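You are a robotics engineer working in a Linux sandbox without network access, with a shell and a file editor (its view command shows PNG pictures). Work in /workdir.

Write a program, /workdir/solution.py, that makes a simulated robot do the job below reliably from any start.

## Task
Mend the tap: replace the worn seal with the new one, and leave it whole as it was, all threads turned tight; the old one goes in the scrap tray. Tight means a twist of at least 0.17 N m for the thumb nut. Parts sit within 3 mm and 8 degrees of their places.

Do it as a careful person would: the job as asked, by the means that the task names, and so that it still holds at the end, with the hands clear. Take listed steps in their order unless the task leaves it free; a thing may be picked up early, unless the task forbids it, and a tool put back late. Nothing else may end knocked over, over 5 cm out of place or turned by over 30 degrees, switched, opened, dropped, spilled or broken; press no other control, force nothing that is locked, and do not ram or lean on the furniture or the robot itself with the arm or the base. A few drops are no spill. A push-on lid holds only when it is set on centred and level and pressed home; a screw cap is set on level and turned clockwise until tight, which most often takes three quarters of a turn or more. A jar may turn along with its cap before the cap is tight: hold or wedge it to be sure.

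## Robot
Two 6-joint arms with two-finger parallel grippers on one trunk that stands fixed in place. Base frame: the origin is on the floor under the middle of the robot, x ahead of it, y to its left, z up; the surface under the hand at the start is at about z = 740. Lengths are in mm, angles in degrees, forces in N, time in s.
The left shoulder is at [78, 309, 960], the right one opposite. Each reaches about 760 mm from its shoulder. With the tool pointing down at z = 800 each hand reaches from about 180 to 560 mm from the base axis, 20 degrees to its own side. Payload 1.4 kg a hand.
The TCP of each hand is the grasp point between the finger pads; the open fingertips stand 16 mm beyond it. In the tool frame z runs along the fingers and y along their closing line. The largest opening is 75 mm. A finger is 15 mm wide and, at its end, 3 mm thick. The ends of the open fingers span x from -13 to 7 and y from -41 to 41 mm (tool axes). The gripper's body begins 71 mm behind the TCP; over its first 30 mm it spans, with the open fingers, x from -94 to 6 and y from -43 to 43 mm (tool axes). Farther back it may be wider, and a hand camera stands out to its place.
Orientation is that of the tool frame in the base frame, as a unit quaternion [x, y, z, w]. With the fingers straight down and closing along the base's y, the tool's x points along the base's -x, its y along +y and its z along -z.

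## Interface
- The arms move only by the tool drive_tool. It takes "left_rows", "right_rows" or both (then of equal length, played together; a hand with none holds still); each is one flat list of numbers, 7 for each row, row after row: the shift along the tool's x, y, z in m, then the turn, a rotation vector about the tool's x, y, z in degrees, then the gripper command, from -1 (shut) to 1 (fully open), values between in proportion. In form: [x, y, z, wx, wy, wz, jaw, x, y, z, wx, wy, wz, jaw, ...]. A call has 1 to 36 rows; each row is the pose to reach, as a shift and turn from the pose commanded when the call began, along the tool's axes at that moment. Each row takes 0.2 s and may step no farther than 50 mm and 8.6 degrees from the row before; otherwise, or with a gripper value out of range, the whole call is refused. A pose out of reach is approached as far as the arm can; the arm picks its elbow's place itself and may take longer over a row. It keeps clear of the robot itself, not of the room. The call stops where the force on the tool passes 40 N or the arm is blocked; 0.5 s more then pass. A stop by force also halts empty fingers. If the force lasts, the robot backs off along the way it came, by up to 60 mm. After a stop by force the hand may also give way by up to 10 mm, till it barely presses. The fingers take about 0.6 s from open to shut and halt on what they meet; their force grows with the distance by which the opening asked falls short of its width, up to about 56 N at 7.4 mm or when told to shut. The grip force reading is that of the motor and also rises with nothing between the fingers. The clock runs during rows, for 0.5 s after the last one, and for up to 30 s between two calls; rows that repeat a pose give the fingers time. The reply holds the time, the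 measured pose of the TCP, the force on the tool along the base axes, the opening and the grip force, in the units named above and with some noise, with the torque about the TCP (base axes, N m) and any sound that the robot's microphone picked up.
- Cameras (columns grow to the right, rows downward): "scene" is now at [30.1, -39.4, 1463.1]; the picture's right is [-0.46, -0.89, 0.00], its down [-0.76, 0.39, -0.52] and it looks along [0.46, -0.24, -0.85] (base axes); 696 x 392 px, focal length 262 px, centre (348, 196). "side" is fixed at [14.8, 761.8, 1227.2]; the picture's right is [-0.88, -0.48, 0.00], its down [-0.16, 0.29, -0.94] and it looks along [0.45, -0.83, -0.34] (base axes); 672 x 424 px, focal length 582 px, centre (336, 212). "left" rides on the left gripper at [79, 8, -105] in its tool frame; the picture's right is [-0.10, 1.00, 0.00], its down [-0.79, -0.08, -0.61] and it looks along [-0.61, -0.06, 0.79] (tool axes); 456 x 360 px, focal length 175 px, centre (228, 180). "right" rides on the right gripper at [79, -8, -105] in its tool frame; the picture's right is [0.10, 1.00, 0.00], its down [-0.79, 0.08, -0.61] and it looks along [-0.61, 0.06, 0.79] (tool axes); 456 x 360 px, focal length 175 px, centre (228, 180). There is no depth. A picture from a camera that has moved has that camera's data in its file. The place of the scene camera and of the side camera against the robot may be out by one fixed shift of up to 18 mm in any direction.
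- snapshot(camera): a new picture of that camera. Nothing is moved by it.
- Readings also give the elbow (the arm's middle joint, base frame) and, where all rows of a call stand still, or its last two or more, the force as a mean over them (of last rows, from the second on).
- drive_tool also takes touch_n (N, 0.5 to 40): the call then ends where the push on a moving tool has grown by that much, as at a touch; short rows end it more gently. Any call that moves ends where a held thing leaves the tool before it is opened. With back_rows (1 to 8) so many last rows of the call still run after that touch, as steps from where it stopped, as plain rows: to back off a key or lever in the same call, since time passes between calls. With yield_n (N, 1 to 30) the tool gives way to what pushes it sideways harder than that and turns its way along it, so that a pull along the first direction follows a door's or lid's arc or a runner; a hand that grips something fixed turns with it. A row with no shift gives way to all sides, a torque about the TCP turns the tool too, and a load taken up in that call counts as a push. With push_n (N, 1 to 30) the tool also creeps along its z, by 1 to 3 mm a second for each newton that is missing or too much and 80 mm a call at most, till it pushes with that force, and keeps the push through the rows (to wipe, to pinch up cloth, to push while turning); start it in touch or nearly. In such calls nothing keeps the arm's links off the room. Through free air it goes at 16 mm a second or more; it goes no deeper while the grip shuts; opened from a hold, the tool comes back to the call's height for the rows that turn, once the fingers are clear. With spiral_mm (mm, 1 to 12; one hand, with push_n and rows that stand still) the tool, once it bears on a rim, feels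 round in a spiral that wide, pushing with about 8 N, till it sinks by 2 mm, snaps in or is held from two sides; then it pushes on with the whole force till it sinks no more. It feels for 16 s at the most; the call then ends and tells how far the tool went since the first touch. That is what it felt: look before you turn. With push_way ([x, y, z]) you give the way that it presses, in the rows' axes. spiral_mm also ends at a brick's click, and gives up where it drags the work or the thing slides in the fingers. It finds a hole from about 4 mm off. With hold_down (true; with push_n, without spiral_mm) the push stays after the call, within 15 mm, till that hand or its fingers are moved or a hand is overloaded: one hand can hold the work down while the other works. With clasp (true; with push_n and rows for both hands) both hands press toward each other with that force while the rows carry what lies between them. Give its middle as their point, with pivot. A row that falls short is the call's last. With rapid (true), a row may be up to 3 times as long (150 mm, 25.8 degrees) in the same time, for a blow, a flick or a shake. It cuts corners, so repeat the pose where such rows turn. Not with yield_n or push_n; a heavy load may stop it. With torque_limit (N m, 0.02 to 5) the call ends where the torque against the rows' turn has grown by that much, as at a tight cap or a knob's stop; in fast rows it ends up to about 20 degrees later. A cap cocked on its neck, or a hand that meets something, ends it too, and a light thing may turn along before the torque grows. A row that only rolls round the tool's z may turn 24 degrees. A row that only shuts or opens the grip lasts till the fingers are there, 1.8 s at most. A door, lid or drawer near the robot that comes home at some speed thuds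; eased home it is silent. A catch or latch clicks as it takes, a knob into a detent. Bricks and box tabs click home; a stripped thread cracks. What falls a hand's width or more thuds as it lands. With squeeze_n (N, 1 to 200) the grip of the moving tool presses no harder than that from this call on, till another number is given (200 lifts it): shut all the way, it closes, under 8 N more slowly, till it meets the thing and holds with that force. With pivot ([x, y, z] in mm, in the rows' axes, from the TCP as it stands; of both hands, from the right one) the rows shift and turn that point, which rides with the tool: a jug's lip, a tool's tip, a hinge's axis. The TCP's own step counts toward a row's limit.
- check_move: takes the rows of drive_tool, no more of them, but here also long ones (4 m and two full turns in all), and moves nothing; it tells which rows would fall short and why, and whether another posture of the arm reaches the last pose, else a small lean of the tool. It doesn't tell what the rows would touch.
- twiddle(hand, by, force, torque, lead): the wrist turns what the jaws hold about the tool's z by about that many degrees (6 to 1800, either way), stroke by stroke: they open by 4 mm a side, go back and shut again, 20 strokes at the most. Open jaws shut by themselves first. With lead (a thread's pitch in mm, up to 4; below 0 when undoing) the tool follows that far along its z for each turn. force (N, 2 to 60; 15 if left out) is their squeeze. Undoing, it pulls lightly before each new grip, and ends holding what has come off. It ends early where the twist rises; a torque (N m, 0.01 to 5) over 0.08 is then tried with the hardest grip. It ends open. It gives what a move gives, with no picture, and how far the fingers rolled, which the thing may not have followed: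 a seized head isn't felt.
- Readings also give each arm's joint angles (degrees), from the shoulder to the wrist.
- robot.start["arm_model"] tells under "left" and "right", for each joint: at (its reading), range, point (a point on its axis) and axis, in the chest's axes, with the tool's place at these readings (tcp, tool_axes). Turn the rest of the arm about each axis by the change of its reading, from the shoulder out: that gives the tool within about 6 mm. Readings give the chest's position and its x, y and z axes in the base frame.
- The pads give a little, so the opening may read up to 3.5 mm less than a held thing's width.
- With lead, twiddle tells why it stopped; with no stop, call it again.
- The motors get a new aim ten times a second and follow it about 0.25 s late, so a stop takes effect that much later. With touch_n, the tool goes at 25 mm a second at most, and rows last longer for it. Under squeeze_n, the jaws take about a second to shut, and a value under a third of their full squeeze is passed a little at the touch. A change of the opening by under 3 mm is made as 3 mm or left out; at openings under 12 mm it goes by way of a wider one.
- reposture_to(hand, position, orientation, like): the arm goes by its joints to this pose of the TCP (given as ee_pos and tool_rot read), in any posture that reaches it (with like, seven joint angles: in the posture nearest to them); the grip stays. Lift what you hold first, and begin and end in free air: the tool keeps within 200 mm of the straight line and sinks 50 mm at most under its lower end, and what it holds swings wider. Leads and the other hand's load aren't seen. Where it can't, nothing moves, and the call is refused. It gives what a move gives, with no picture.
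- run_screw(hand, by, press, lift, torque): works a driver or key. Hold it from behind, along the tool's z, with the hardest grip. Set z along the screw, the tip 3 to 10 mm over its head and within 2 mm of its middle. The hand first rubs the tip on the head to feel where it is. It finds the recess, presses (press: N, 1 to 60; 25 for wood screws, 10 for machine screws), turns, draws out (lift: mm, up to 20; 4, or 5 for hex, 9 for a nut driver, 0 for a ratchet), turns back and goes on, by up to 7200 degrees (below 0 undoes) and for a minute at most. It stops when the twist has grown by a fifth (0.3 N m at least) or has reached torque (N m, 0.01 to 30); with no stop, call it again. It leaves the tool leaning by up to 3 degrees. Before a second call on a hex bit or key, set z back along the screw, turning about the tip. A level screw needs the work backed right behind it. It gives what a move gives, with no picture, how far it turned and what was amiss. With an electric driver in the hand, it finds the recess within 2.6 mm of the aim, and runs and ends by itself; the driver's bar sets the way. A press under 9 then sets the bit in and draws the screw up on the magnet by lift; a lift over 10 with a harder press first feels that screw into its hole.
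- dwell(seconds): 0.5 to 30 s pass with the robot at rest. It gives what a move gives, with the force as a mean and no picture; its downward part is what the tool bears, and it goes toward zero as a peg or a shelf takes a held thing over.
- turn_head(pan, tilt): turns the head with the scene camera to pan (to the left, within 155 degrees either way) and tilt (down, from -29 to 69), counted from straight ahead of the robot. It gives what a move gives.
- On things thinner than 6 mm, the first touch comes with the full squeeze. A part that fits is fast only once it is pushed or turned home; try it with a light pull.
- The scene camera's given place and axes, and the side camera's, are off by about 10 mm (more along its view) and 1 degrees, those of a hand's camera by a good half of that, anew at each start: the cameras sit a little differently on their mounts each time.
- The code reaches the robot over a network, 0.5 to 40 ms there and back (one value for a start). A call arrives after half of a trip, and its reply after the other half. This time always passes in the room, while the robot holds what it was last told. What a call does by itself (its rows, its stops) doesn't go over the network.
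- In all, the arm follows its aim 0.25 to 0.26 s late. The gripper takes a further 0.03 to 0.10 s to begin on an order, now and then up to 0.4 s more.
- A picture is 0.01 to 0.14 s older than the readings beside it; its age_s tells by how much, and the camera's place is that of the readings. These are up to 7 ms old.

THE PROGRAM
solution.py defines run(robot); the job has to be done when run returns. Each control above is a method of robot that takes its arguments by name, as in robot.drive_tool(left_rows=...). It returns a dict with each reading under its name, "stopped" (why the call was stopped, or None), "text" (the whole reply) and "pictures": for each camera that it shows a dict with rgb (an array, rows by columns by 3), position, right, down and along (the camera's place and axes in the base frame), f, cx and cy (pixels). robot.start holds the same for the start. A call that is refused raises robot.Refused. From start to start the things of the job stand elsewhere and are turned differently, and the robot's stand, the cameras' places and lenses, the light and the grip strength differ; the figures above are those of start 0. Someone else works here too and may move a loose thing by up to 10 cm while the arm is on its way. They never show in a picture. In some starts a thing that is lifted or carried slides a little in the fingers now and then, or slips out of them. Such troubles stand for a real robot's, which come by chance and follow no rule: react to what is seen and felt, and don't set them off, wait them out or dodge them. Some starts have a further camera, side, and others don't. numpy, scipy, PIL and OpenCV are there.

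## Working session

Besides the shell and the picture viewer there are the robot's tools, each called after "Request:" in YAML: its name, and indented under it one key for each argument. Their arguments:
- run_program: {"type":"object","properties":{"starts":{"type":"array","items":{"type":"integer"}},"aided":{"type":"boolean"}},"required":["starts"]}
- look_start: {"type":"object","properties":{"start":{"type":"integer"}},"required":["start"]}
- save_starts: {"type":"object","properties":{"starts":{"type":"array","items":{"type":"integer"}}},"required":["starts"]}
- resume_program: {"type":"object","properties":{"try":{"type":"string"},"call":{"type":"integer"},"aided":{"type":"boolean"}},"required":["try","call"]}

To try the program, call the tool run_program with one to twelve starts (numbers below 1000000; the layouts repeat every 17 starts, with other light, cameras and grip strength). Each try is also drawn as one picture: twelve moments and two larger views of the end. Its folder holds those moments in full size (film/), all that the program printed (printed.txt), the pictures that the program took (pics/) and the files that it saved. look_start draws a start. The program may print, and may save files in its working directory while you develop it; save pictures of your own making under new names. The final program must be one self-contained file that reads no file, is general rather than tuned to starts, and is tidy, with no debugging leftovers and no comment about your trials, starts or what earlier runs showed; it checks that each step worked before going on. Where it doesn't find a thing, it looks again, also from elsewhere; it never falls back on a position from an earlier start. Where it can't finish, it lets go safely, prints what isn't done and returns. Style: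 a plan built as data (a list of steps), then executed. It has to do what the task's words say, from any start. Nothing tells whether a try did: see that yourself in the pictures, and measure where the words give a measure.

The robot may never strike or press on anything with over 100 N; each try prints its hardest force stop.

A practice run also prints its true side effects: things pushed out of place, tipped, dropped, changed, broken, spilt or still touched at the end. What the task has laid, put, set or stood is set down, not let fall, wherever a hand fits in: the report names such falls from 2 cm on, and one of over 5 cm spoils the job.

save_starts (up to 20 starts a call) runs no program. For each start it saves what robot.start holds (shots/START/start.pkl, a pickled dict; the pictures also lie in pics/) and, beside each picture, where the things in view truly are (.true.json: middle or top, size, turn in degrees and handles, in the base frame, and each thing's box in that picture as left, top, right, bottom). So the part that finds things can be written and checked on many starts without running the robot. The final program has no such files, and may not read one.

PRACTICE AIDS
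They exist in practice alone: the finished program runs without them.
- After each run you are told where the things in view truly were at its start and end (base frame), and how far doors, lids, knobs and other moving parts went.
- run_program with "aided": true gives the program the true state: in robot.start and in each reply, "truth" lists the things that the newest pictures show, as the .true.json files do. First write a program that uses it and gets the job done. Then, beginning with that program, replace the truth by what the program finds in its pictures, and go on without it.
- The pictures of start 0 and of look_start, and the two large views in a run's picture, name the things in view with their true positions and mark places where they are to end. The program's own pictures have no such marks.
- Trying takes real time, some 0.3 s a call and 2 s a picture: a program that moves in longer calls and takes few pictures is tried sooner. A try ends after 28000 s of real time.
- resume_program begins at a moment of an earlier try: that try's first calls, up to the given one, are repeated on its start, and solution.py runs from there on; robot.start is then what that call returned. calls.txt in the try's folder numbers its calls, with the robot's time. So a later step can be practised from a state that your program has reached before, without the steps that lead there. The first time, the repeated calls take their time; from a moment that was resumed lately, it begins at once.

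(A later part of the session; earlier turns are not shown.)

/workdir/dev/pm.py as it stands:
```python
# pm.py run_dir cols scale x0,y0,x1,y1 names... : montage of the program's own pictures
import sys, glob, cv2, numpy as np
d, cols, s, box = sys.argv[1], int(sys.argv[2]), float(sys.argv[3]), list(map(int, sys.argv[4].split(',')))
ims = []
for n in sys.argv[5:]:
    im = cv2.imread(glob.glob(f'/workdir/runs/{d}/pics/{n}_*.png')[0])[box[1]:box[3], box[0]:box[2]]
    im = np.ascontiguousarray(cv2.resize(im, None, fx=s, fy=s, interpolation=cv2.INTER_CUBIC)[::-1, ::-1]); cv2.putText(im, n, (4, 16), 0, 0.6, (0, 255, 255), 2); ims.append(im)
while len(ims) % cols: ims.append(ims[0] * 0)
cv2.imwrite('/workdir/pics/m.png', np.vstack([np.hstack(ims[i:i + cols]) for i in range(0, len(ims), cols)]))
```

Request:
run_program:
  starts: [153,154,155,156,157,158,159,160,161,162,163,164]
  aided: false

```text
start 153: the program ran to its end; ended at 1260 s after 644 calls; force stops 0; side effects: none; picture: runs/032_start153/film.png
truly, at the start (base frame, mm): new seal middle [360.0, 120.0, 758.0], turned 81.0 degrees; valve body middle [467.0, -66.0, 819.0], turned -90.0 degrees; nozzle flange middle [472.0, -50.0, 865.0], turned -90.0 degrees; thumb nut middle [472.0, -4.0, 853.0], turned -90.0 degrees; thumb nut middle [472.0, -96.0, 853.0], turned -90.0 degrees; tap scrap top [472.0, -315.0, 756.0], turned -90.0 degrees; tap stand middle [472.0, -50.0, 804.0], turned -90.0 degrees; scrap tray middle [472.0, -315.0, 766.0], turned -90.0 degrees; green parts board middle [472.0, -50.0, 746.0], turned -90.0 degrees
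truly, at the end (base frame, mm): new seal middle [471.0, -50.0, 804.0], turned 87.0 degrees; valve body middle [466.0, -66.0, 819.0], turned -91.0 degrees; nozzle flange middle [472.0, -49.0, 865.0], turned -91.0 degrees; thumb nut middle [472.0, -4.0, 853.0], turned -33.0 degrees; thumb nut middle [471.0, -96.0, 853.0], turned -103.0 degrees; worn seal middle [473.0, -315.0, 762.0], turned -155.0 degrees; tap scrap top [472.0, -315.0, 756.0], turned -90.0 degrees; scrap tray middle [472.0, -315.0, 766.0], turned -90.0 degrees; blue work t-shirt middle [655.0, 518.0, 784.0], its own corners (two of the hem, then the upper outer ends) [[749.0, 527.0, 745.0], [644.0, 499.0, 742.0], [735.0, 647.0, 752.0], [724.0, 458.0, 741.0]], the middle of its top edge [544.0, 550.0, 745.0], 12% lying open; tap stand middle [471.0, -50.0, 804.0], turned -91.0 degrees; green parts board middle [472.0, -50.0, 746.0], turned -90.0 degrees
The left nut is down and tight at 0.42 N m.
The right nut is down and tight at 0.38 N m.
The tap is mended.

start 154: the program ran to its end; ended at 1181 s after 580 calls; force stops 0; side effects: none; picture: runs/032_start154/film.png
truly, at the start (base frame, mm): new seal middle [377.0, 297.0, 758.0], turned 131.0 degrees; valve body middle [466.0, 84.0, 819.0], turned -90.0 degrees; nozzle flange middle [472.0, 100.0, 865.0], turned -90.0 degrees; thumb nut middle [472.0, 146.0, 853.0], turned -90.0 degrees; thumb nut middle [472.0, 54.0, 853.0], turned -90.0 degrees; tap scrap top [472.0, -165.0, 756.0], turned -90.0 degrees; tap stand middle [472.0, 100.0, 804.0], turned -90.0 degrees; green parts board middle [472.0, 100.0, 746.0], turned -90.0 degrees; scrap tray middle [472.0, -165.0, 766.0], turned -90.0 degrees
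truly, at the end (base frame, mm): new seal middle [471.0, 100.0, 804.0], turned 61.0 degrees; valve body middle [466.0, 84.0, 819.0], turned -89.0 degrees; nozzle flange middle [472.0, 101.0, 865.0], turned -89.0 degrees; thumb nut middle [471.0, 147.0, 853.0], turned -98.0 degrees; thumb nut middle [472.0, 55.0, 853.0], turned -118.0 degrees; worn seal middle [473.0, -167.0, 762.0], turned -86.0 degrees; tap scrap top [472.0, -165.0, 756.0], turned -90.0 degrees; scrap tray middle [472.0, -165.0, 766.0], turned -90.0 degrees; tap stand middle [471.0, 101.0, 804.0], turned -89.0 degrees; green parts board middle [472.0, 100.0, 746.0], turned -90.0 degrees
The left nut is down and tight at 0.37 N m.
The right nut is down and tight at 0.52 N m.
The tap is mended.

start 155: the program ran to its end; ended at 1621 s after 735 calls; force stops 0; side effects: none; picture: runs/032_start155/film.png
truly, at the start (base frame, mm): new seal middle [510.0, 184.0, 758.0], turned 136.0 degrees; valve body middle [466.0, -66.0, 819.0], turned -90.0 degrees; nozzle flange middle [472.0, -50.0, 865.0], turned -90.0 degrees; thumb nut middle [472.0, -4.0, 853.0], turned -90.0 degrees; thumb nut middle [472.0, -96.0, 853.0], turned -90.0 degrees; tap scrap top [472.0, -315.0, 756.0], turned -90.0 degrees; scrap tray middle [472.0, -315.0, 766.0], turned -90.0 degrees; tap stand middle [472.0, -50.0, 804.0], turned -90.0 degrees; green parts board middle [472.0, -50.0, 746.0], turned -90.0 degrees; blue work t-shirt middle [655.0, 517.0, 784.0], its own corners (two of the hem, then the upper outer ends) [[750.0, 527.0, 745.0], [645.0, 498.0, 742.0], [735.0, 647.0, 752.0], [725.0, 458.0, 741.0]], the middle of its top edge [544.0, 550.0, 745.0], 12% lying open
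truly, at the end (base frame, mm): new seal middle [472.0, -50.0, 804.0], turned 95.0 degrees; valve body middle [466.0, -66.0, 819.0], turned -90.0 degrees; nozzle flange middle [472.0, -50.0, 865.0], turned -90.0 degrees; thumb nut middle [472.0, -4.0, 853.0], turned -110.0 degrees; thumb nut middle [472.0, -96.0, 853.0], turned 40.0 degrees; worn seal middle [478.0, -315.0, 762.0], turned -154.0 degrees; tap scrap top [472.0, -315.0, 756.0], turned -90.0 degrees; scrap tray middle [472.0, -315.0, 766.0], turned -90.0 degrees; blue work t-shirt middle [655.0, 517.0, 784.0], its own corners (two of the hem, then the upper outer ends) [[750.0, 527.0, 745.0], [645.0, 498.0, 742.0], [735.0, 647.0, 752.0], [725.0, 458.0, 741.0]], the middle of its top edge [544.0, 550.0, 745.0], 12% lying open; tap stand middle [472.0, -50.0, 804.0], turned -90.0 degrees; green parts board middle [472.0, -50.0, 746.0], turned -90.0 degrees
take off the body: the left hand was stopped: stopped in row 14 (left hand): the held thing left the tool; the commanded pose is now the measured one
The left nut is down and tight at 0.40 N m.
screw the right nut: the right hand was stopped: stopped in row 6 (right hand): the held thing left the tool; the commanded pose is now the measured one
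screw the right nut: the right nut is not where it was
screw the right nut: the right nut is not where it was
The right nut is down and tight at 0.45 N m.
The tap is mended.

start 156: the program ran to its end; ended at 1521 s after 871 calls; force stops 0; side effects: none; picture: runs/032_start156/film.png
truly, at the start (base frame, mm): new seal middle [543.0, 260.0, 758.0], turned -7.0 degrees; valve body middle [466.0, 34.0, 819.0], turned -90.0 degrees; nozzle flange middle [472.0, 50.0, 865.0], turned -90.0 degrees; thumb nut middle [472.0, 96.0, 853.0], turned -90.0 degrees; thumb nut middle [472.0, 4.0, 853.0], turned -90.0 degrees; tap scrap top [472.0, -215.0, 756.0], turned -90.0 degrees; scrap tray middle [472.0, -215.0, 766.0], turned -90.0 degrees; tap stand middle [472.0, 50.0, 804.0], turned -90.0 degrees; green parts board middle [472.0, 50.0, 746.0], turned -90.0 degrees
truly, at the end (base frame, mm): new seal middle [471.0, 51.0, 804.0], turned -78.0 degrees; valve body middle [466.0, 34.0, 819.0], turned -89.0 degrees; nozzle flange middle [471.0, 50.0, 865.0], turned -88.0 degrees; thumb nut middle [470.0, 97.0, 853.0], turned -25.0 degrees; thumb nut middle [472.0, 5.0, 853.0], turned -108.0 degrees; worn seal middle [475.0, -214.0, 762.0], turned -149.0 degrees; tap scrap top [472.0, -215.0, 756.0], turned -90.0 degrees; scrap tray middle [472.0, -215.0, 766.0], turned -90.0 degrees; tap stand middle [471.0, 51.0, 804.0], turned -89.0 degrees
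mount the new seal: the new seal is not where it was
mount the new seal: the new seal is not where it was
mount the new seal: the new seal does not go home
mount the new seal: the new seal does not go home
mount the new seal: the new seal is not where it was
The left nut is down and tight at 0.39 N m.
The right nut is down and tight at 0.38 N m.
The tap is mended.

start 157: the program ran to its end; ended at 1205 s after 621 calls; force stops 0; side effects: none; picture: runs/032_start157/film.png
truly, at the start (base frame, mm): new seal middle [496.0, 292.0, 758.0], turned -136.0 degrees; valve body middle [466.0, 84.0, 819.0], turned -90.0 degrees; nozzle flange middle [472.0, 100.0, 865.0], turned -90.0 degrees; thumb nut middle [472.0, 146.0, 853.0], turned -90.0 degrees; thumb nut middle [472.0, 54.0, 853.0], turned -90.0 degrees; tap scrap top [472.0, -165.0, 756.0], turned -90.0 degrees; tap stand middle [472.0, 100.0, 804.0], turned -90.0 degrees; green parts board middle [472.0, 100.0, 746.0], turned -90.0 degrees; scrap tray middle [472.0, -165.0, 766.0], turned -90.0 degrees; tap leaflet middle [740.0, 169.0, 873.0], turned -91.0 degrees
truly, at the end (base frame, mm): new seal middle [468.0, 102.0, 804.0], turned 124.0 degrees; valve body middle [463.0, 85.0, 819.0], turned -87.0 degrees; nozzle flange middle [469.0, 102.0, 865.0], turned -87.0 degrees; thumb nut middle [466.0, 148.0, 853.0], turned -34.0 degrees; thumb nut middle [471.0, 56.0, 853.0], turned -106.0 degrees; worn seal middle [476.0, -165.0, 762.0], turned -143.0 degrees; tap scrap top [472.0, -165.0, 756.0], turned -90.0 degrees; scrap tray middle [472.0, -165.0, 766.0], turned -90.0 degrees; tap stand middle [468.0, 102.0, 804.0], turned -87.0 degrees; green parts board middle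 [472.0, 100.0, 746.0], turned -90.0 degrees
The left nut is down and tight at 0.38 N m.
The right nut is down and tight at 0.33 N m.
The tap is mended.

start 158: the program ran to its end; ended at 1160 s after 575 calls; force stops 0; side effects: none; picture: runs/032_start158/film.png
truly, at the start (base frame, mm): new seal middle [408.0, 346.0, 758.0], turned 13.0 degrees; valve body middle [466.0, 84.0, 819.0], turned -90.0 degrees; nozzle flange middle [472.0, 100.0, 865.0], turned -90.0 degrees; thumb nut middle [472.0, 146.0, 853.0], turned -90.0 degrees; thumb nut middle [472.0, 54.0, 853.0], turned -90.0 degrees; tap scrap top [472.0, -165.0, 756.0], turned -90.0 degrees; tap stand middle [472.0, 100.0, 804.0], turned -90.0 degrees; scrap tray middle [472.0, -165.0, 766.0], turned -90.0 degrees; green parts board middle [472.0, 100.0, 746.0], turned -90.0 degrees
truly, at the end (base frame, mm): new seal middle [471.0, 100.0, 804.0], turned -65.0 degrees; valve body middle [466.0, 84.0, 819.0], turned -90.0 degrees; nozzle flange middle [472.0, 100.0, 865.0], turned -89.0 degrees; thumb nut middle [471.0, 147.0, 853.0], turned -33.0 degrees; thumb nut middle [472.0, 55.0, 853.0], turned -108.0 degrees; worn seal middle [476.0, -165.0, 762.0], turned -130.0 degrees; tap scrap top [472.0, -165.0, 756.0], turned -90.0 degrees; scrap tray middle [472.0, -165.0, 766.0], turned -90.0 degrees; tap stand middle [471.0, 101.0, 804.0], turned -89.0 degrees; green parts board middle [472.0, 100.0, 746.0], turned -90.0 degrees
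The left nut is down and tight at 0.46 N m.
The right nut is down and tight at 0.41 N m.
The tap is mended.

start 159: the program ran to its end; ended at 1335 s after 653 calls; force stops 0; side effects: none; picture: runs/032_start159/film.png
truly, at the start (base frame, mm): new seal middle [407.0, 200.0, 758.0], turned -119.0 degrees; valve body middle [466.0, -66.0, 819.0], turned -90.0 degrees; nozzle flange middle [472.0, -50.0, 865.0], turned -90.0 degrees; thumb nut middle [472.0, -4.0, 853.0], turned -90.0 degrees; thumb nut middle [472.0, -96.0, 853.0], turned -90.0 degrees; tap scrap top [472.0, -315.0, 756.0], turned -90.0 degrees; tap stand middle [472.0, -50.0, 804.0], turned -90.0 degrees; green parts board middle [472.0, -50.0, 746.0], turned -90.0 degrees; scrap tray middle [472.0, -315.0, 766.0], turned -90.0 degrees
truly, at the end (base frame, mm): new seal middle [472.0, -50.0, 804.0], turned -158.0 degrees; valve body middle [467.0, -66.0, 819.0], turned -90.0 degrees; nozzle flange middle [472.0, -49.0, 865.0], turned -89.0 degrees; thumb nut middle [472.0, -4.0, 853.0], turned -148.0 degrees; thumb nut middle [472.0, -96.0, 853.0], turned -111.0 degrees; worn seal middle [474.0, -318.0, 762.0], turned -173.0 degrees; tap scrap top [472.0, -315.0, 756.0], turned -90.0 degrees; scrap tray middle [472.0, -315.0, 766.0], turned -90.0 degrees; blue work t-shirt middle [655.0, 517.0, 784.0], its own corners (two of the hem, then the upper outer ends) [[750.0, 527.0, 745.0], [645.0, 498.0, 742.0], [735.0, 647.0, 752.0], [725.0, 458.0, 741.0]], the middle of its top edge [544.0, 550.0, 745.0], 12% lying open; tap stand middle [472.0, -50.0, 804.0], turned -90.0 degrees
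unscrew the left nut: the left hand was stopped: stopped in row 8 (left hand): the held thing left the tool; the commanded pose is now the measured one
take off the body: the left hand was stopped: stopped in row 3 (left hand): the held thing left the tool; the commanded pose is now the measured one
The left nut is down and tight at 0.38 N m.
The right nut is down and tight at 0.34 N m.
The tap is mended.

start 160: the program ran to its end; ended at 1190 s after 586 calls; force stops 0; side effects: none; picture: runs/032_start160/film.png
truly, at the start (base frame, mm): new seal middle [441.0, 214.0, 758.0], turned -37.0 degrees; valve body middle [416.0, -16.0, 819.0], turned -90.0 degrees; nozzle flange middle [422.0, 0.0, 865.0], turned -90.0 degrees; thumb nut middle [422.0, 46.0, 853.0], turned -90.0 degrees; thumb nut middle [422.0, -46.0, 853.0], turned -90.0 degrees; tap scrap top [422.0, -265.0, 756.0], turned -90.0 degrees; tap stand middle [422.0, 0.0, 804.0], turned -90.0 degrees; scrap tray middle [422.0, -265.0, 766.0], turned -90.0 degrees; green parts board middle [422.0, 0.0, 746.0], turned -90.0 degrees
truly, at the end (base frame, mm): new seal middle [421.0, 0.0, 804.0], turned -50.0 degrees; valve body middle [416.0, -15.0, 819.0], turned -90.0 degrees; nozzle flange middle [422.0, 1.0, 865.0], turned -90.0 degrees; thumb nut middle [421.0, 46.0, 853.0], turned -26.0 degrees; thumb nut middle [422.0, -46.0, 853.0], turned -102.0 degrees; worn seal middle [424.0, -267.0, 762.0], turned -154.0 degrees; tap scrap top [422.0, -265.0, 756.0], turned -90.0 degrees; scrap tray middle [422.0, -265.0, 766.0], turned -90.0 degrees; blue work t-shirt middle [605.0, 567.0, 784.0], its own corners (two of the hem, then the upper outer ends) [[700.0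, 577.0, 745.0], [595.0, 548.0, 742.0], [685.0, 697.0, 752.0], [675.0, 508.0, 741.0]], the middle of its top edge [494.0, 600.0, 745.0], 12% lying open; tap stand middle [421.0, 0.0, 804.0], turned -90.0 degrees
The left nut is down and tight at 0.39 N m.
The right nut is down and tight at 0.37 N m.
The tap is mended.

start 161: the program ran to its end; ended at 1211 s after 619 calls; force stops 0; side effects: none; picture: runs/032_start161/film.png
truly, at the start (base frame, mm): new seal middle [418.0, 232.0, 758.0], turned 6.0 degrees; valve body middle [516.0, 34.0, 819.0], turned -90.0 degrees; nozzle flange middle [522.0, 50.0, 865.0], turned -90.0 degrees; thumb nut middle [522.0, 96.0, 853.0], turned -90.0 degrees; thumb nut middle [522.0, 4.0, 853.0], turned -90.0 degrees; tap scrap top [522.0, -215.0, 756.0], turned -90.0 degrees; tap stand middle [522.0, 50.0, 804.0], turned -90.0 degrees; scrap tray middle [522.0, -215.0, 766.0], turned -90.0 degrees; green parts board middle [522.0, 50.0, 746.0], turned -90.0 degrees
truly, at the end (base frame, mm): new seal middle [521.0, 51.0, 804.0], turned -41.0 degrees; valve body middle [515.0, 35.0, 819.0], turned -89.0 degrees; nozzle flange middle [521.0, 51.0, 865.0], turned -89.0 degrees; thumb nut middle [520.0, 97.0, 853.0], turned -26.0 degrees; thumb nut middle [521.0, 5.0, 853.0], turned -108.0 degrees; worn seal middle [524.0, -217.0, 762.0], turned -97.0 degrees; tap scrap top [522.0, -215.0, 756.0], turned -90.0 degrees; scrap tray middle [522.0, -215.0, 766.0], turned -90.0 degrees
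The left nut is down and tight at 0.42 N m.
The right nut is down and tight at 0.39 N m.
The tap is mended.

start 162: the program ran to its end; ended at 1290 s after 693 calls; force stops 0; side effects: none; picture: runs/032_start162/film.png
truly, at the start (base frame, mm): new seal middle [565.0, 325.0, 758.0], turned 72.0 degrees; valve body middle [516.0, 84.0, 819.0], turned -90.0 degrees; nozzle flange middle [522.0, 100.0, 865.0], turned -90.0 degrees; thumb nut middle [522.0, 146.0, 853.0], turned -90.0 degrees; thumb nut middle [522.0, 54.0, 853.0], turned -90.0 degrees; tap scrap top [522.0, -165.0, 756.0], turned -90.0 degrees; scrap tray middle [522.0, -165.0, 766.0], turned -90.0 degrees; tap stand middle [522.0, 100.0, 804.0], turned -90.0 degrees; green parts board middle [522.0, 100.0, 746.0], turned -90.0 degrees
truly, at the end (base frame, mm): new seal middle [522.0, 100.0, 804.0], turned -15.0 degrees; valve body middle [516.0, 84.0, 819.0], turned -90.0 degrees; nozzle flange middle [522.0, 100.0, 865.0], turned -89.0 degrees; thumb nut middle [521.0, 146.0, 853.0], turned -37.0 degrees; thumb nut middle [522.0, 54.0, 853.0], turned -113.0 degrees; worn seal middle [523.0, -167.0, 762.0], turned -84.0 degrees; tap scrap top [522.0, -165.0, 756.0], turned -90.0 degrees; scrap tray middle [522.0, -165.0, 766.0], turned -90.0 degrees; tap stand middle [522.0, 100.0, 804.0], turned -90.0 degrees; green parts board middle [522.0, 100.0, 746.0], turned -90.0 degrees
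The left nut is down and tight at 0.55 N m.
The right nut is down and tight at 0.44 N m.
The tap is mended.

start 163: the program ran to its end; ended at 1207 s after 620 calls; force stops 0; side effects: none; picture: runs/032_start163/film.png
truly, at the start (base frame, mm): new seal middle [449.0, 273.0, 758.0], turned -24.0 degrees; valve body middle [516.0, 34.0, 819.0], turned -90.0 degrees; nozzle flange middle [522.0, 50.0, 865.0], turned -90.0 degrees; thumb nut middle [522.0, 96.0, 853.0], turned -90.0 degrees; thumb nut middle [522.0, 4.0, 853.0], turned -90.0 degrees; tap scrap top [522.0, -215.0, 756.0], turned -90.0 degrees; tap stand middle [522.0, 50.0, 804.0], turned -90.0 degrees; green parts board middle [522.0, 50.0, 746.0], turned -90.0 degrees; scrap tray middle [522.0, -215.0, 766.0], turned -90.0 degrees
truly, at the end (base frame, mm): new seal middle [521.0, 50.0, 804.0], turned -94.0 degrees; valve body middle [515.0, 34.0, 819.0], turned -91.0 degrees; nozzle flange middle [522.0, 49.0, 865.0], turned -90.0 degrees; thumb nut middle [522.0, 96.0, 853.0], turned -91.0 degrees; thumb nut middle [521.0, 4.0, 853.0], turned -103.0 degrees; worn seal middle [524.0, -217.0, 762.0], turned -84.0 degrees; tap scrap top [522.0, -215.0, 756.0], turned -90.0 degrees; scrap tray middle [522.0, -215.0, 766.0], turned -90.0 degrees
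The left nut is down and tight at 0.40 N m.
The right nut is down and tight at 0.35 N m.
The tap is mended.

start 164: the program ran to its end; ended at 1185 s after 593 calls; force stops 0; side effects: none; picture: runs/032_start164/film.png
truly, at the start (base frame, mm): new seal middle [424.0, 202.0, 758.0], turned -169.0 degrees; valve body middle [416.0, 34.0, 819.0], turned -90.0 degrees; nozzle flange middle [422.0, 50.0, 865.0], turned -90.0 degrees; thumb nut middle [422.0, 96.0, 853.0], turned -90.0 degrees; thumb nut middle [422.0, 4.0, 853.0], turned -90.0 degrees; tap scrap top [422.0, -215.0, 756.0], turned -90.0 degrees; tap stand middle [422.0, 50.0, 804.0], turned -90.0 degrees; green parts board middle [422.0, 50.0, 746.0], turned -90.0 degrees; scrap tray middle [422.0, -215.0, 766.0], turned -90.0 degrees; tap leaflet middle [721.0, 86.0, 873.0], turned -76.0 degrees
truly, at the end (base frame, mm): new seal middle [421.0, 51.0, 804.0], turned 143.0 degrees; valve body middle [416.0, 35.0, 819.0], turned -89.0 degrees; nozzle flange middle [422.0, 51.0, 865.0], turned -89.0 degrees; thumb nut middle [421.0, 97.0, 853.0], turned -94.0 degrees; thumb nut middle [422.0, 5.0, 853.0], turned -115.0 degrees; worn seal middle [424.0, -214.0, 762.0], turned -151.0 degrees; tap scrap top [422.0, -215.0, 756.0], turned -90.0 degrees; scrap tray middle [422.0, -215.0, 766.0], turned -90.0 degrees; tap stand middle [421.0, 51.0, 804.0], turned -89.0 degrees; green parts board middle [422.0, 50.0, 746.0], turned -90.0 degrees; blue work t-shirt middle [605.0, 618.0, 784.0], its own corners (two of the hem, then the upper outer ends) [[699.0, 627.0, 745.0], [594.0, 599.0, 742.0], [685.0, 747.0, 752.0], [674.0, 558.0, 741.0]], the middle of its top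 edge [494.0, 650.0, 745.0], 12% lying open
The left nut is down and tight at 0.37 N m.
The right nut is down and tight at 0.41 N m.
The tap is mended.
```

```bash
cd /workdir && cmp solution.py final_031.py && cmp solution.py runs/032_start164/solution.py && echo same; python3 - <<'EOF'
import cv2, numpy as np
ims = []
for k in range(153, 165):
    im = cv2.imread(f'/workdir/runs/032_start{k}/film.png')[600:1000, 0:640]
    im = np.ascontiguousarray(im[20:380]); cv2.putText(im, str(k), (6, 24), 0, 0.8, (0, 0, 255), 2); ims.append(im)
cv2.imwrite('/workdir/pics/ends.png', np.vstack([np.hstack(ims[i:i + 3]) for i in range(0, 12, 3)]))
EOF
ls runs/032_start156/pics | grep png | awk -F_ '$1>=330 && $1<=640' | tr '\n' ' '; grep -n -i "open(\|pickle\|truth\|start [0-9]\|debug\|TODO" solution.py
```

```text
same
330_right.png 334_left.png 336_left.png 338_left.png 343_left.png 346_left.png 350_left.png 357_left.png 364_left.png 372_left.png 374_left.png 378_left.png 387_left.png 389_left.png 391_left.png 395_left.png 398_left.png 400_left.png 404_left.png 407_left.png 409_left.png 411_left.png 413_left.png 425_left.png 428_left.png 432_left.png 435_left.png 438_left.png 447_left.png 449_left.png 451_left.png 455_left.png 458_left.png 460_left.png 464_left.png 467_left.png 470_left.png 472_left.png 474_left.png 480_left.png 483_left.png 486_left.png 488_left.png 493_left.png 502_left.png 506_left.png 509_left.png 511_left.png 513_left.png 522_left.png 528_left.png 530_left.png 534_left.png 536_left.png 545_left.png 547_left.png 549_left.png 553_left.png 556_left.png 558_left.png 560_left.png 566_left.png 573_left.png 576_left.png 583_left.png 587_left.png 596_left.png 600_left.png 603_left.png 606_left.png 609_left.png 611_left.png 614_left.png 616_left.png 620_left.png 627_left.png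 630_left.png 632_left.png 638_left.png 
```

View /workdir/pics/ends.png

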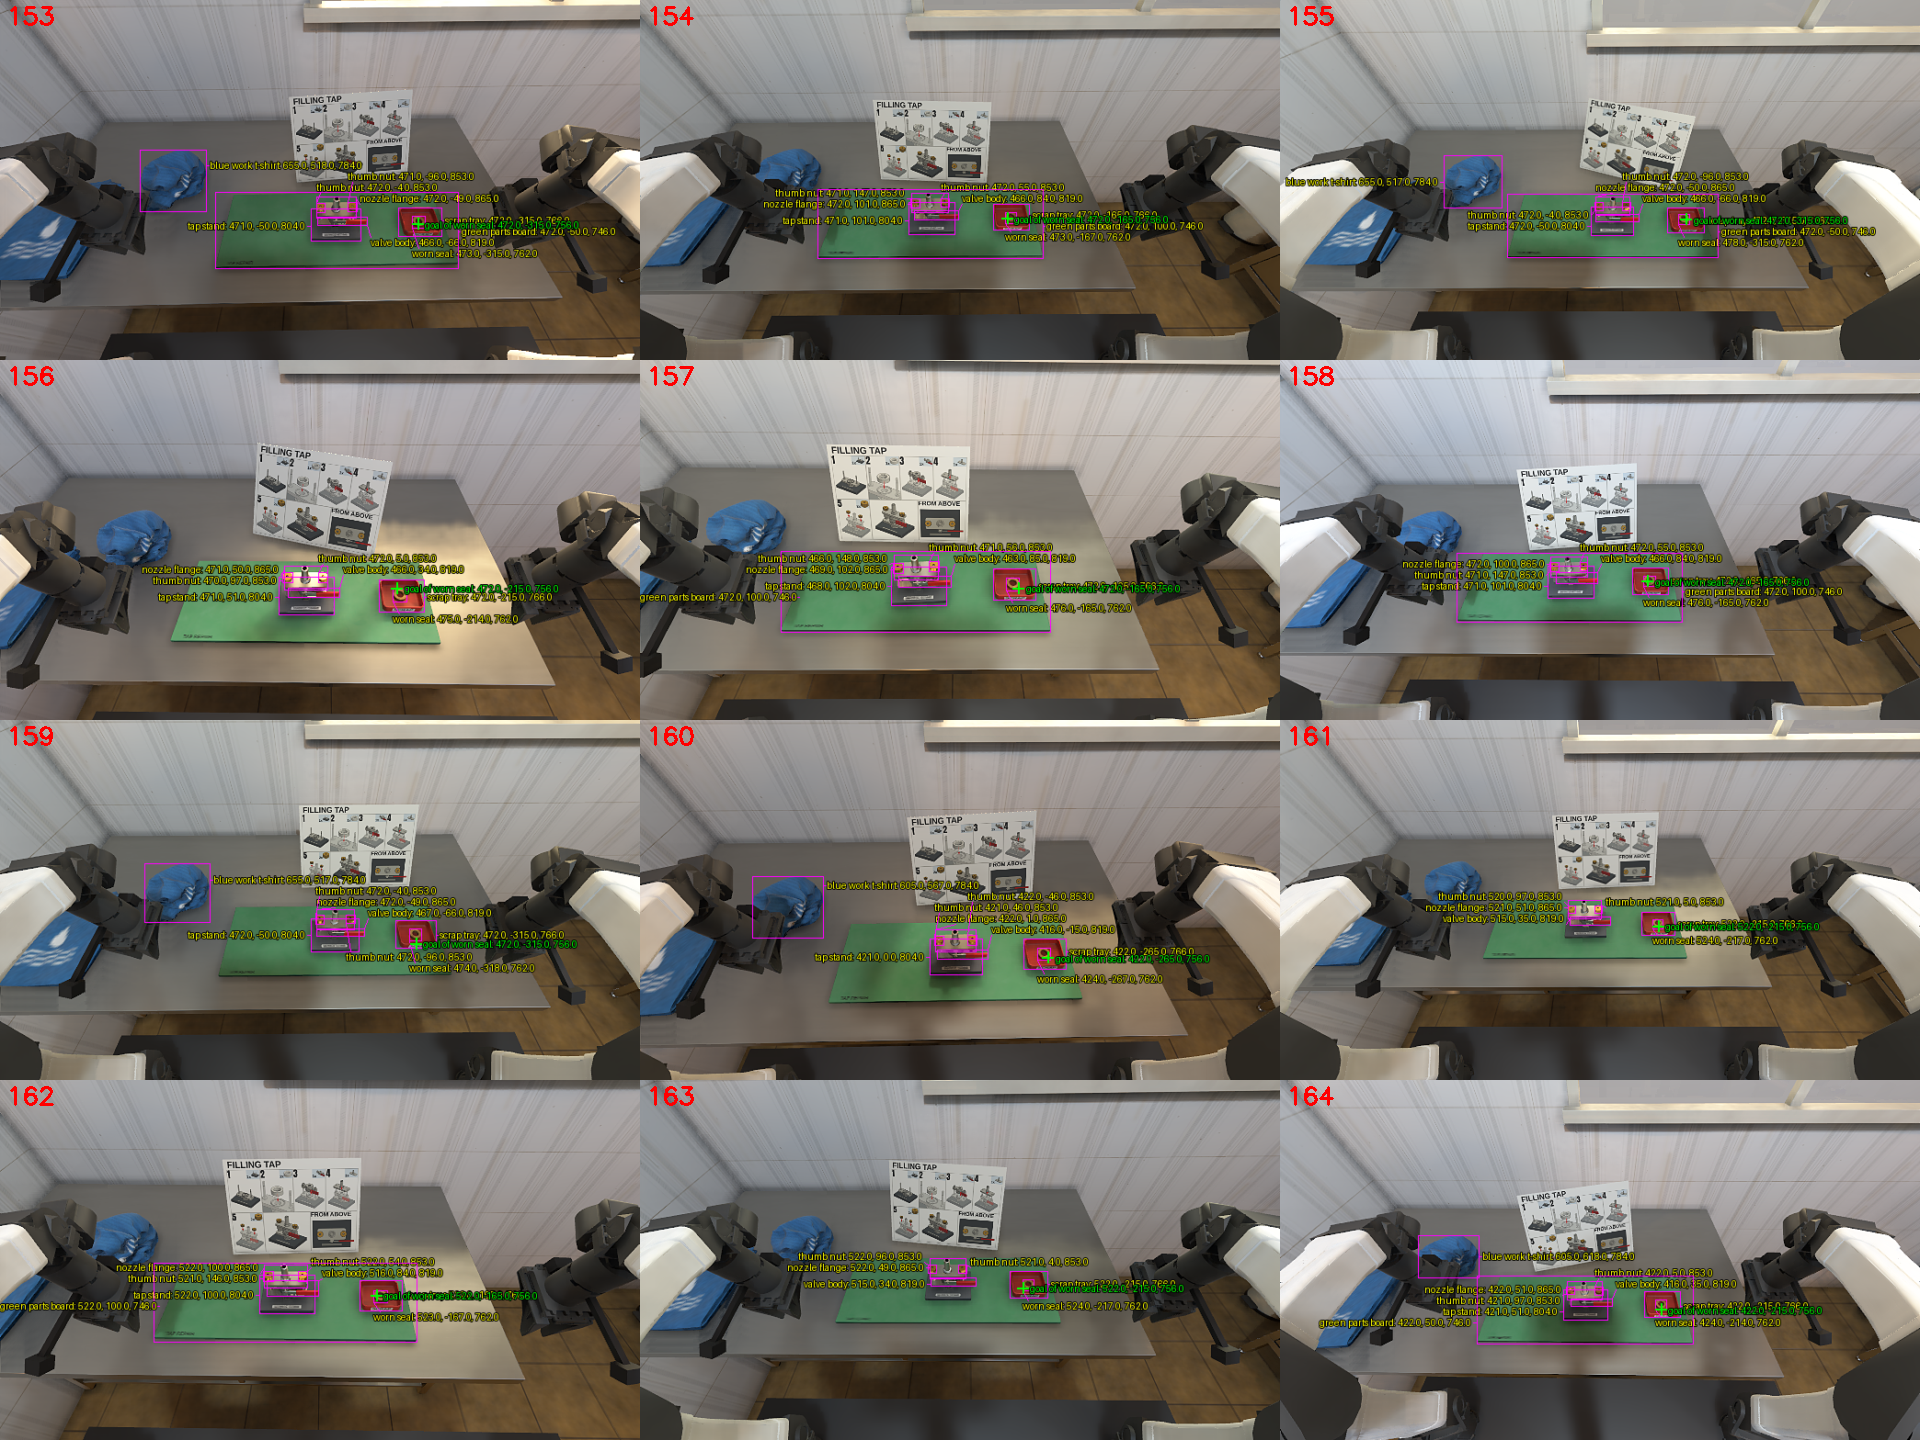

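View /workdir/runs/032_start156/film.png

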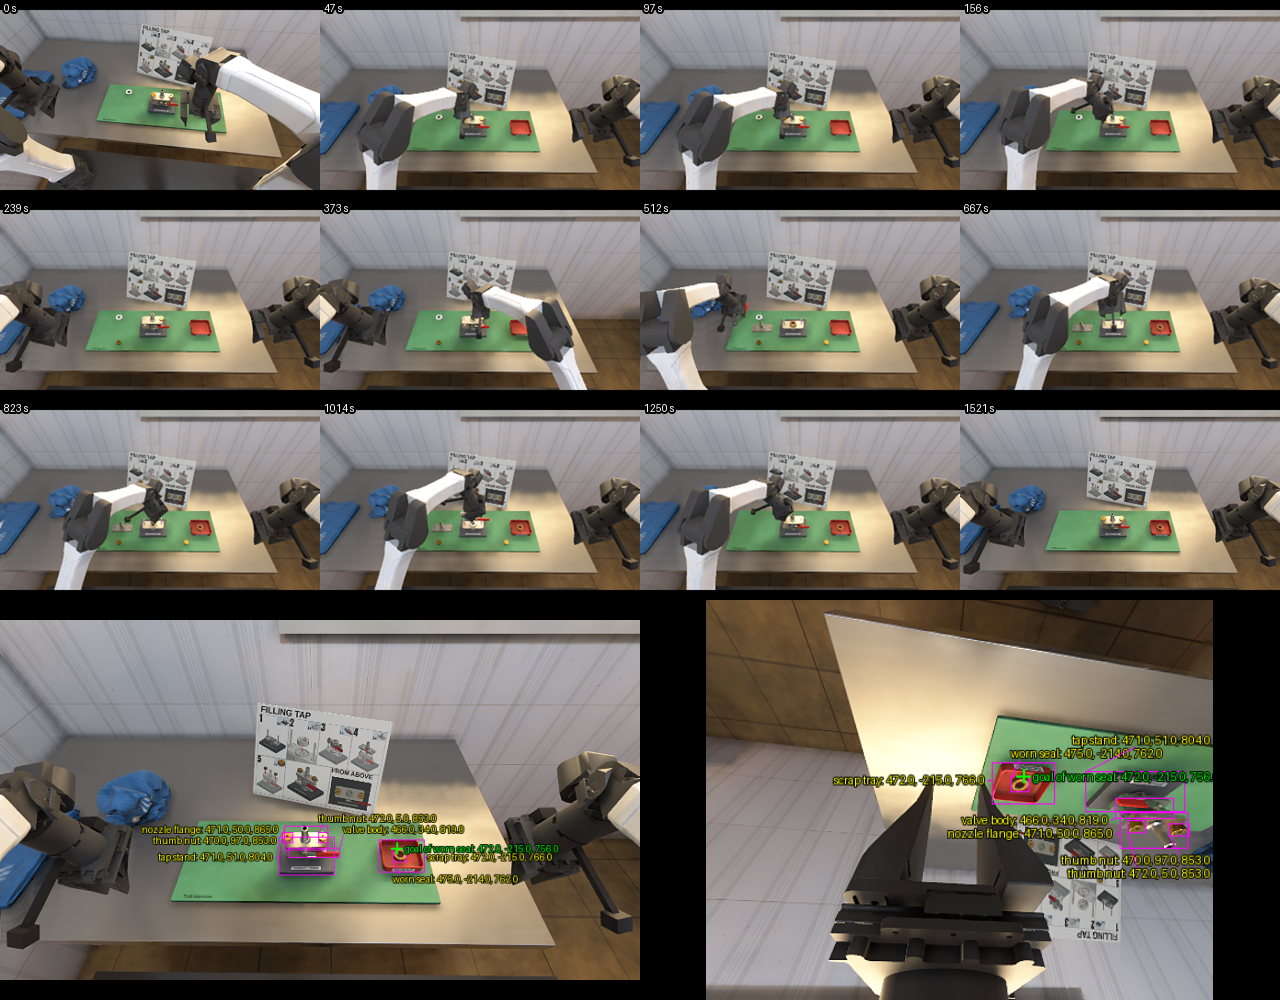

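```bash
cd /workdir && python3 dev/pm.py 032_start156 5 2.2 150,70,310,220 357 364 372 374 387 413 425 447 474 493 502 522 545 573 583
```

```text
(no output)
```

View /workdir/pics/m.png

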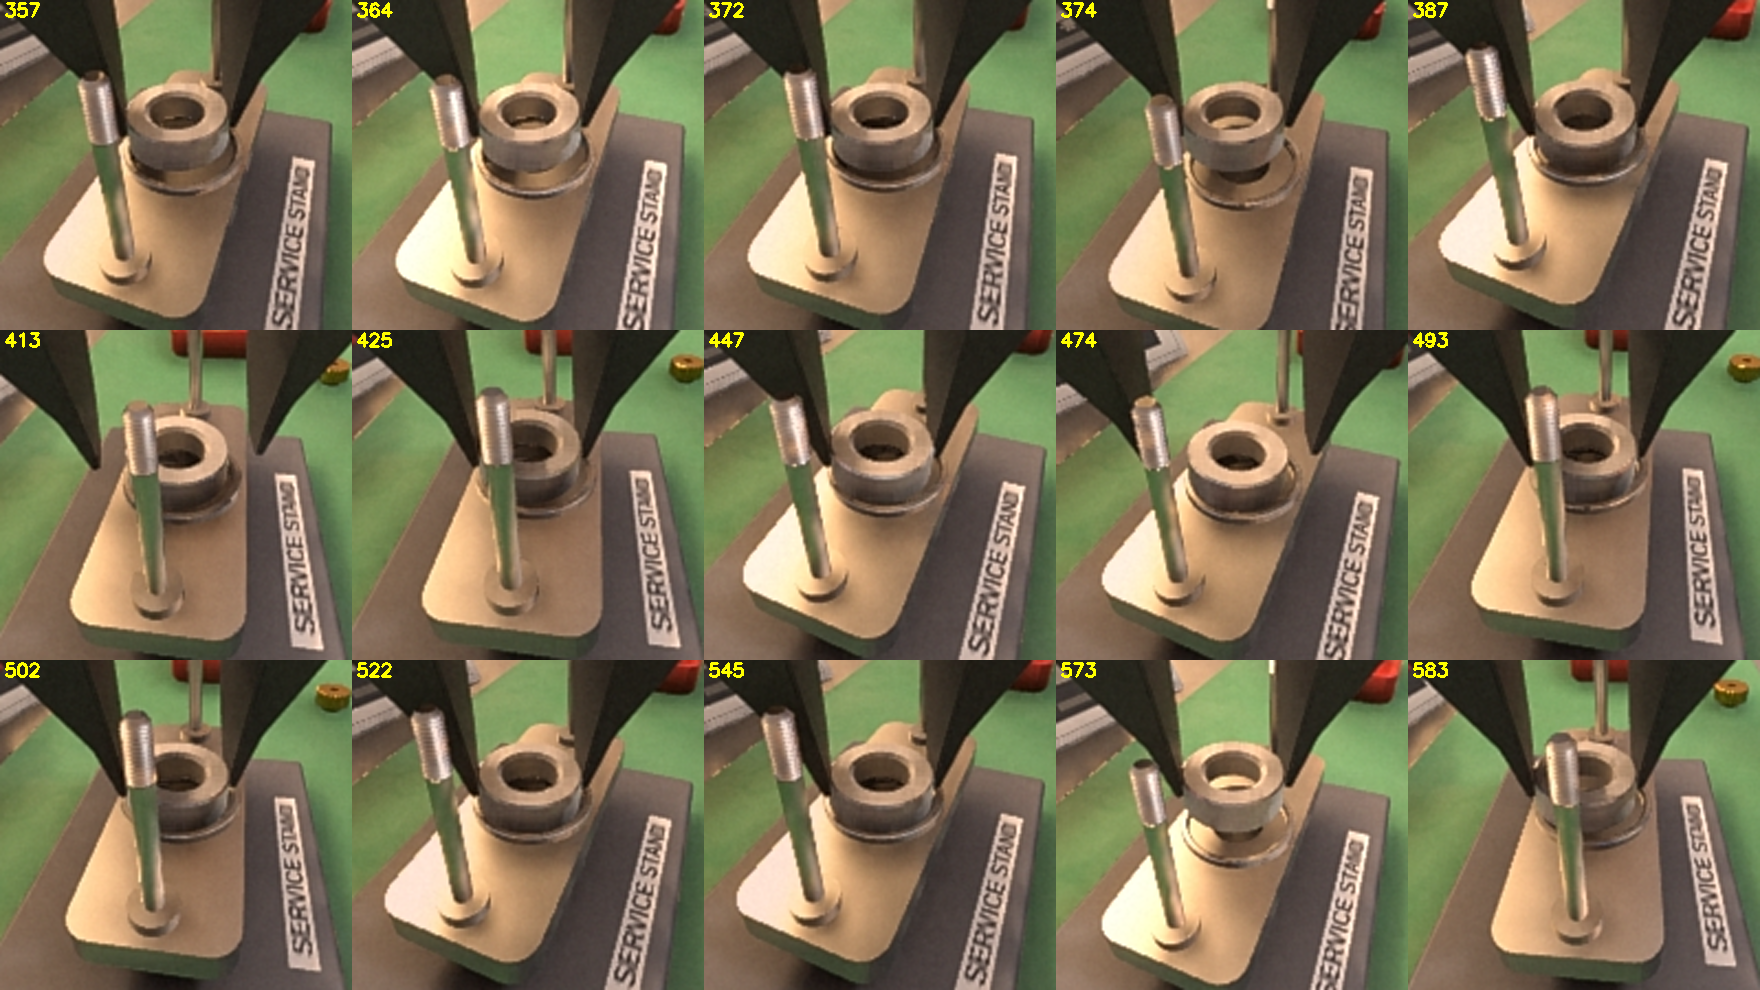

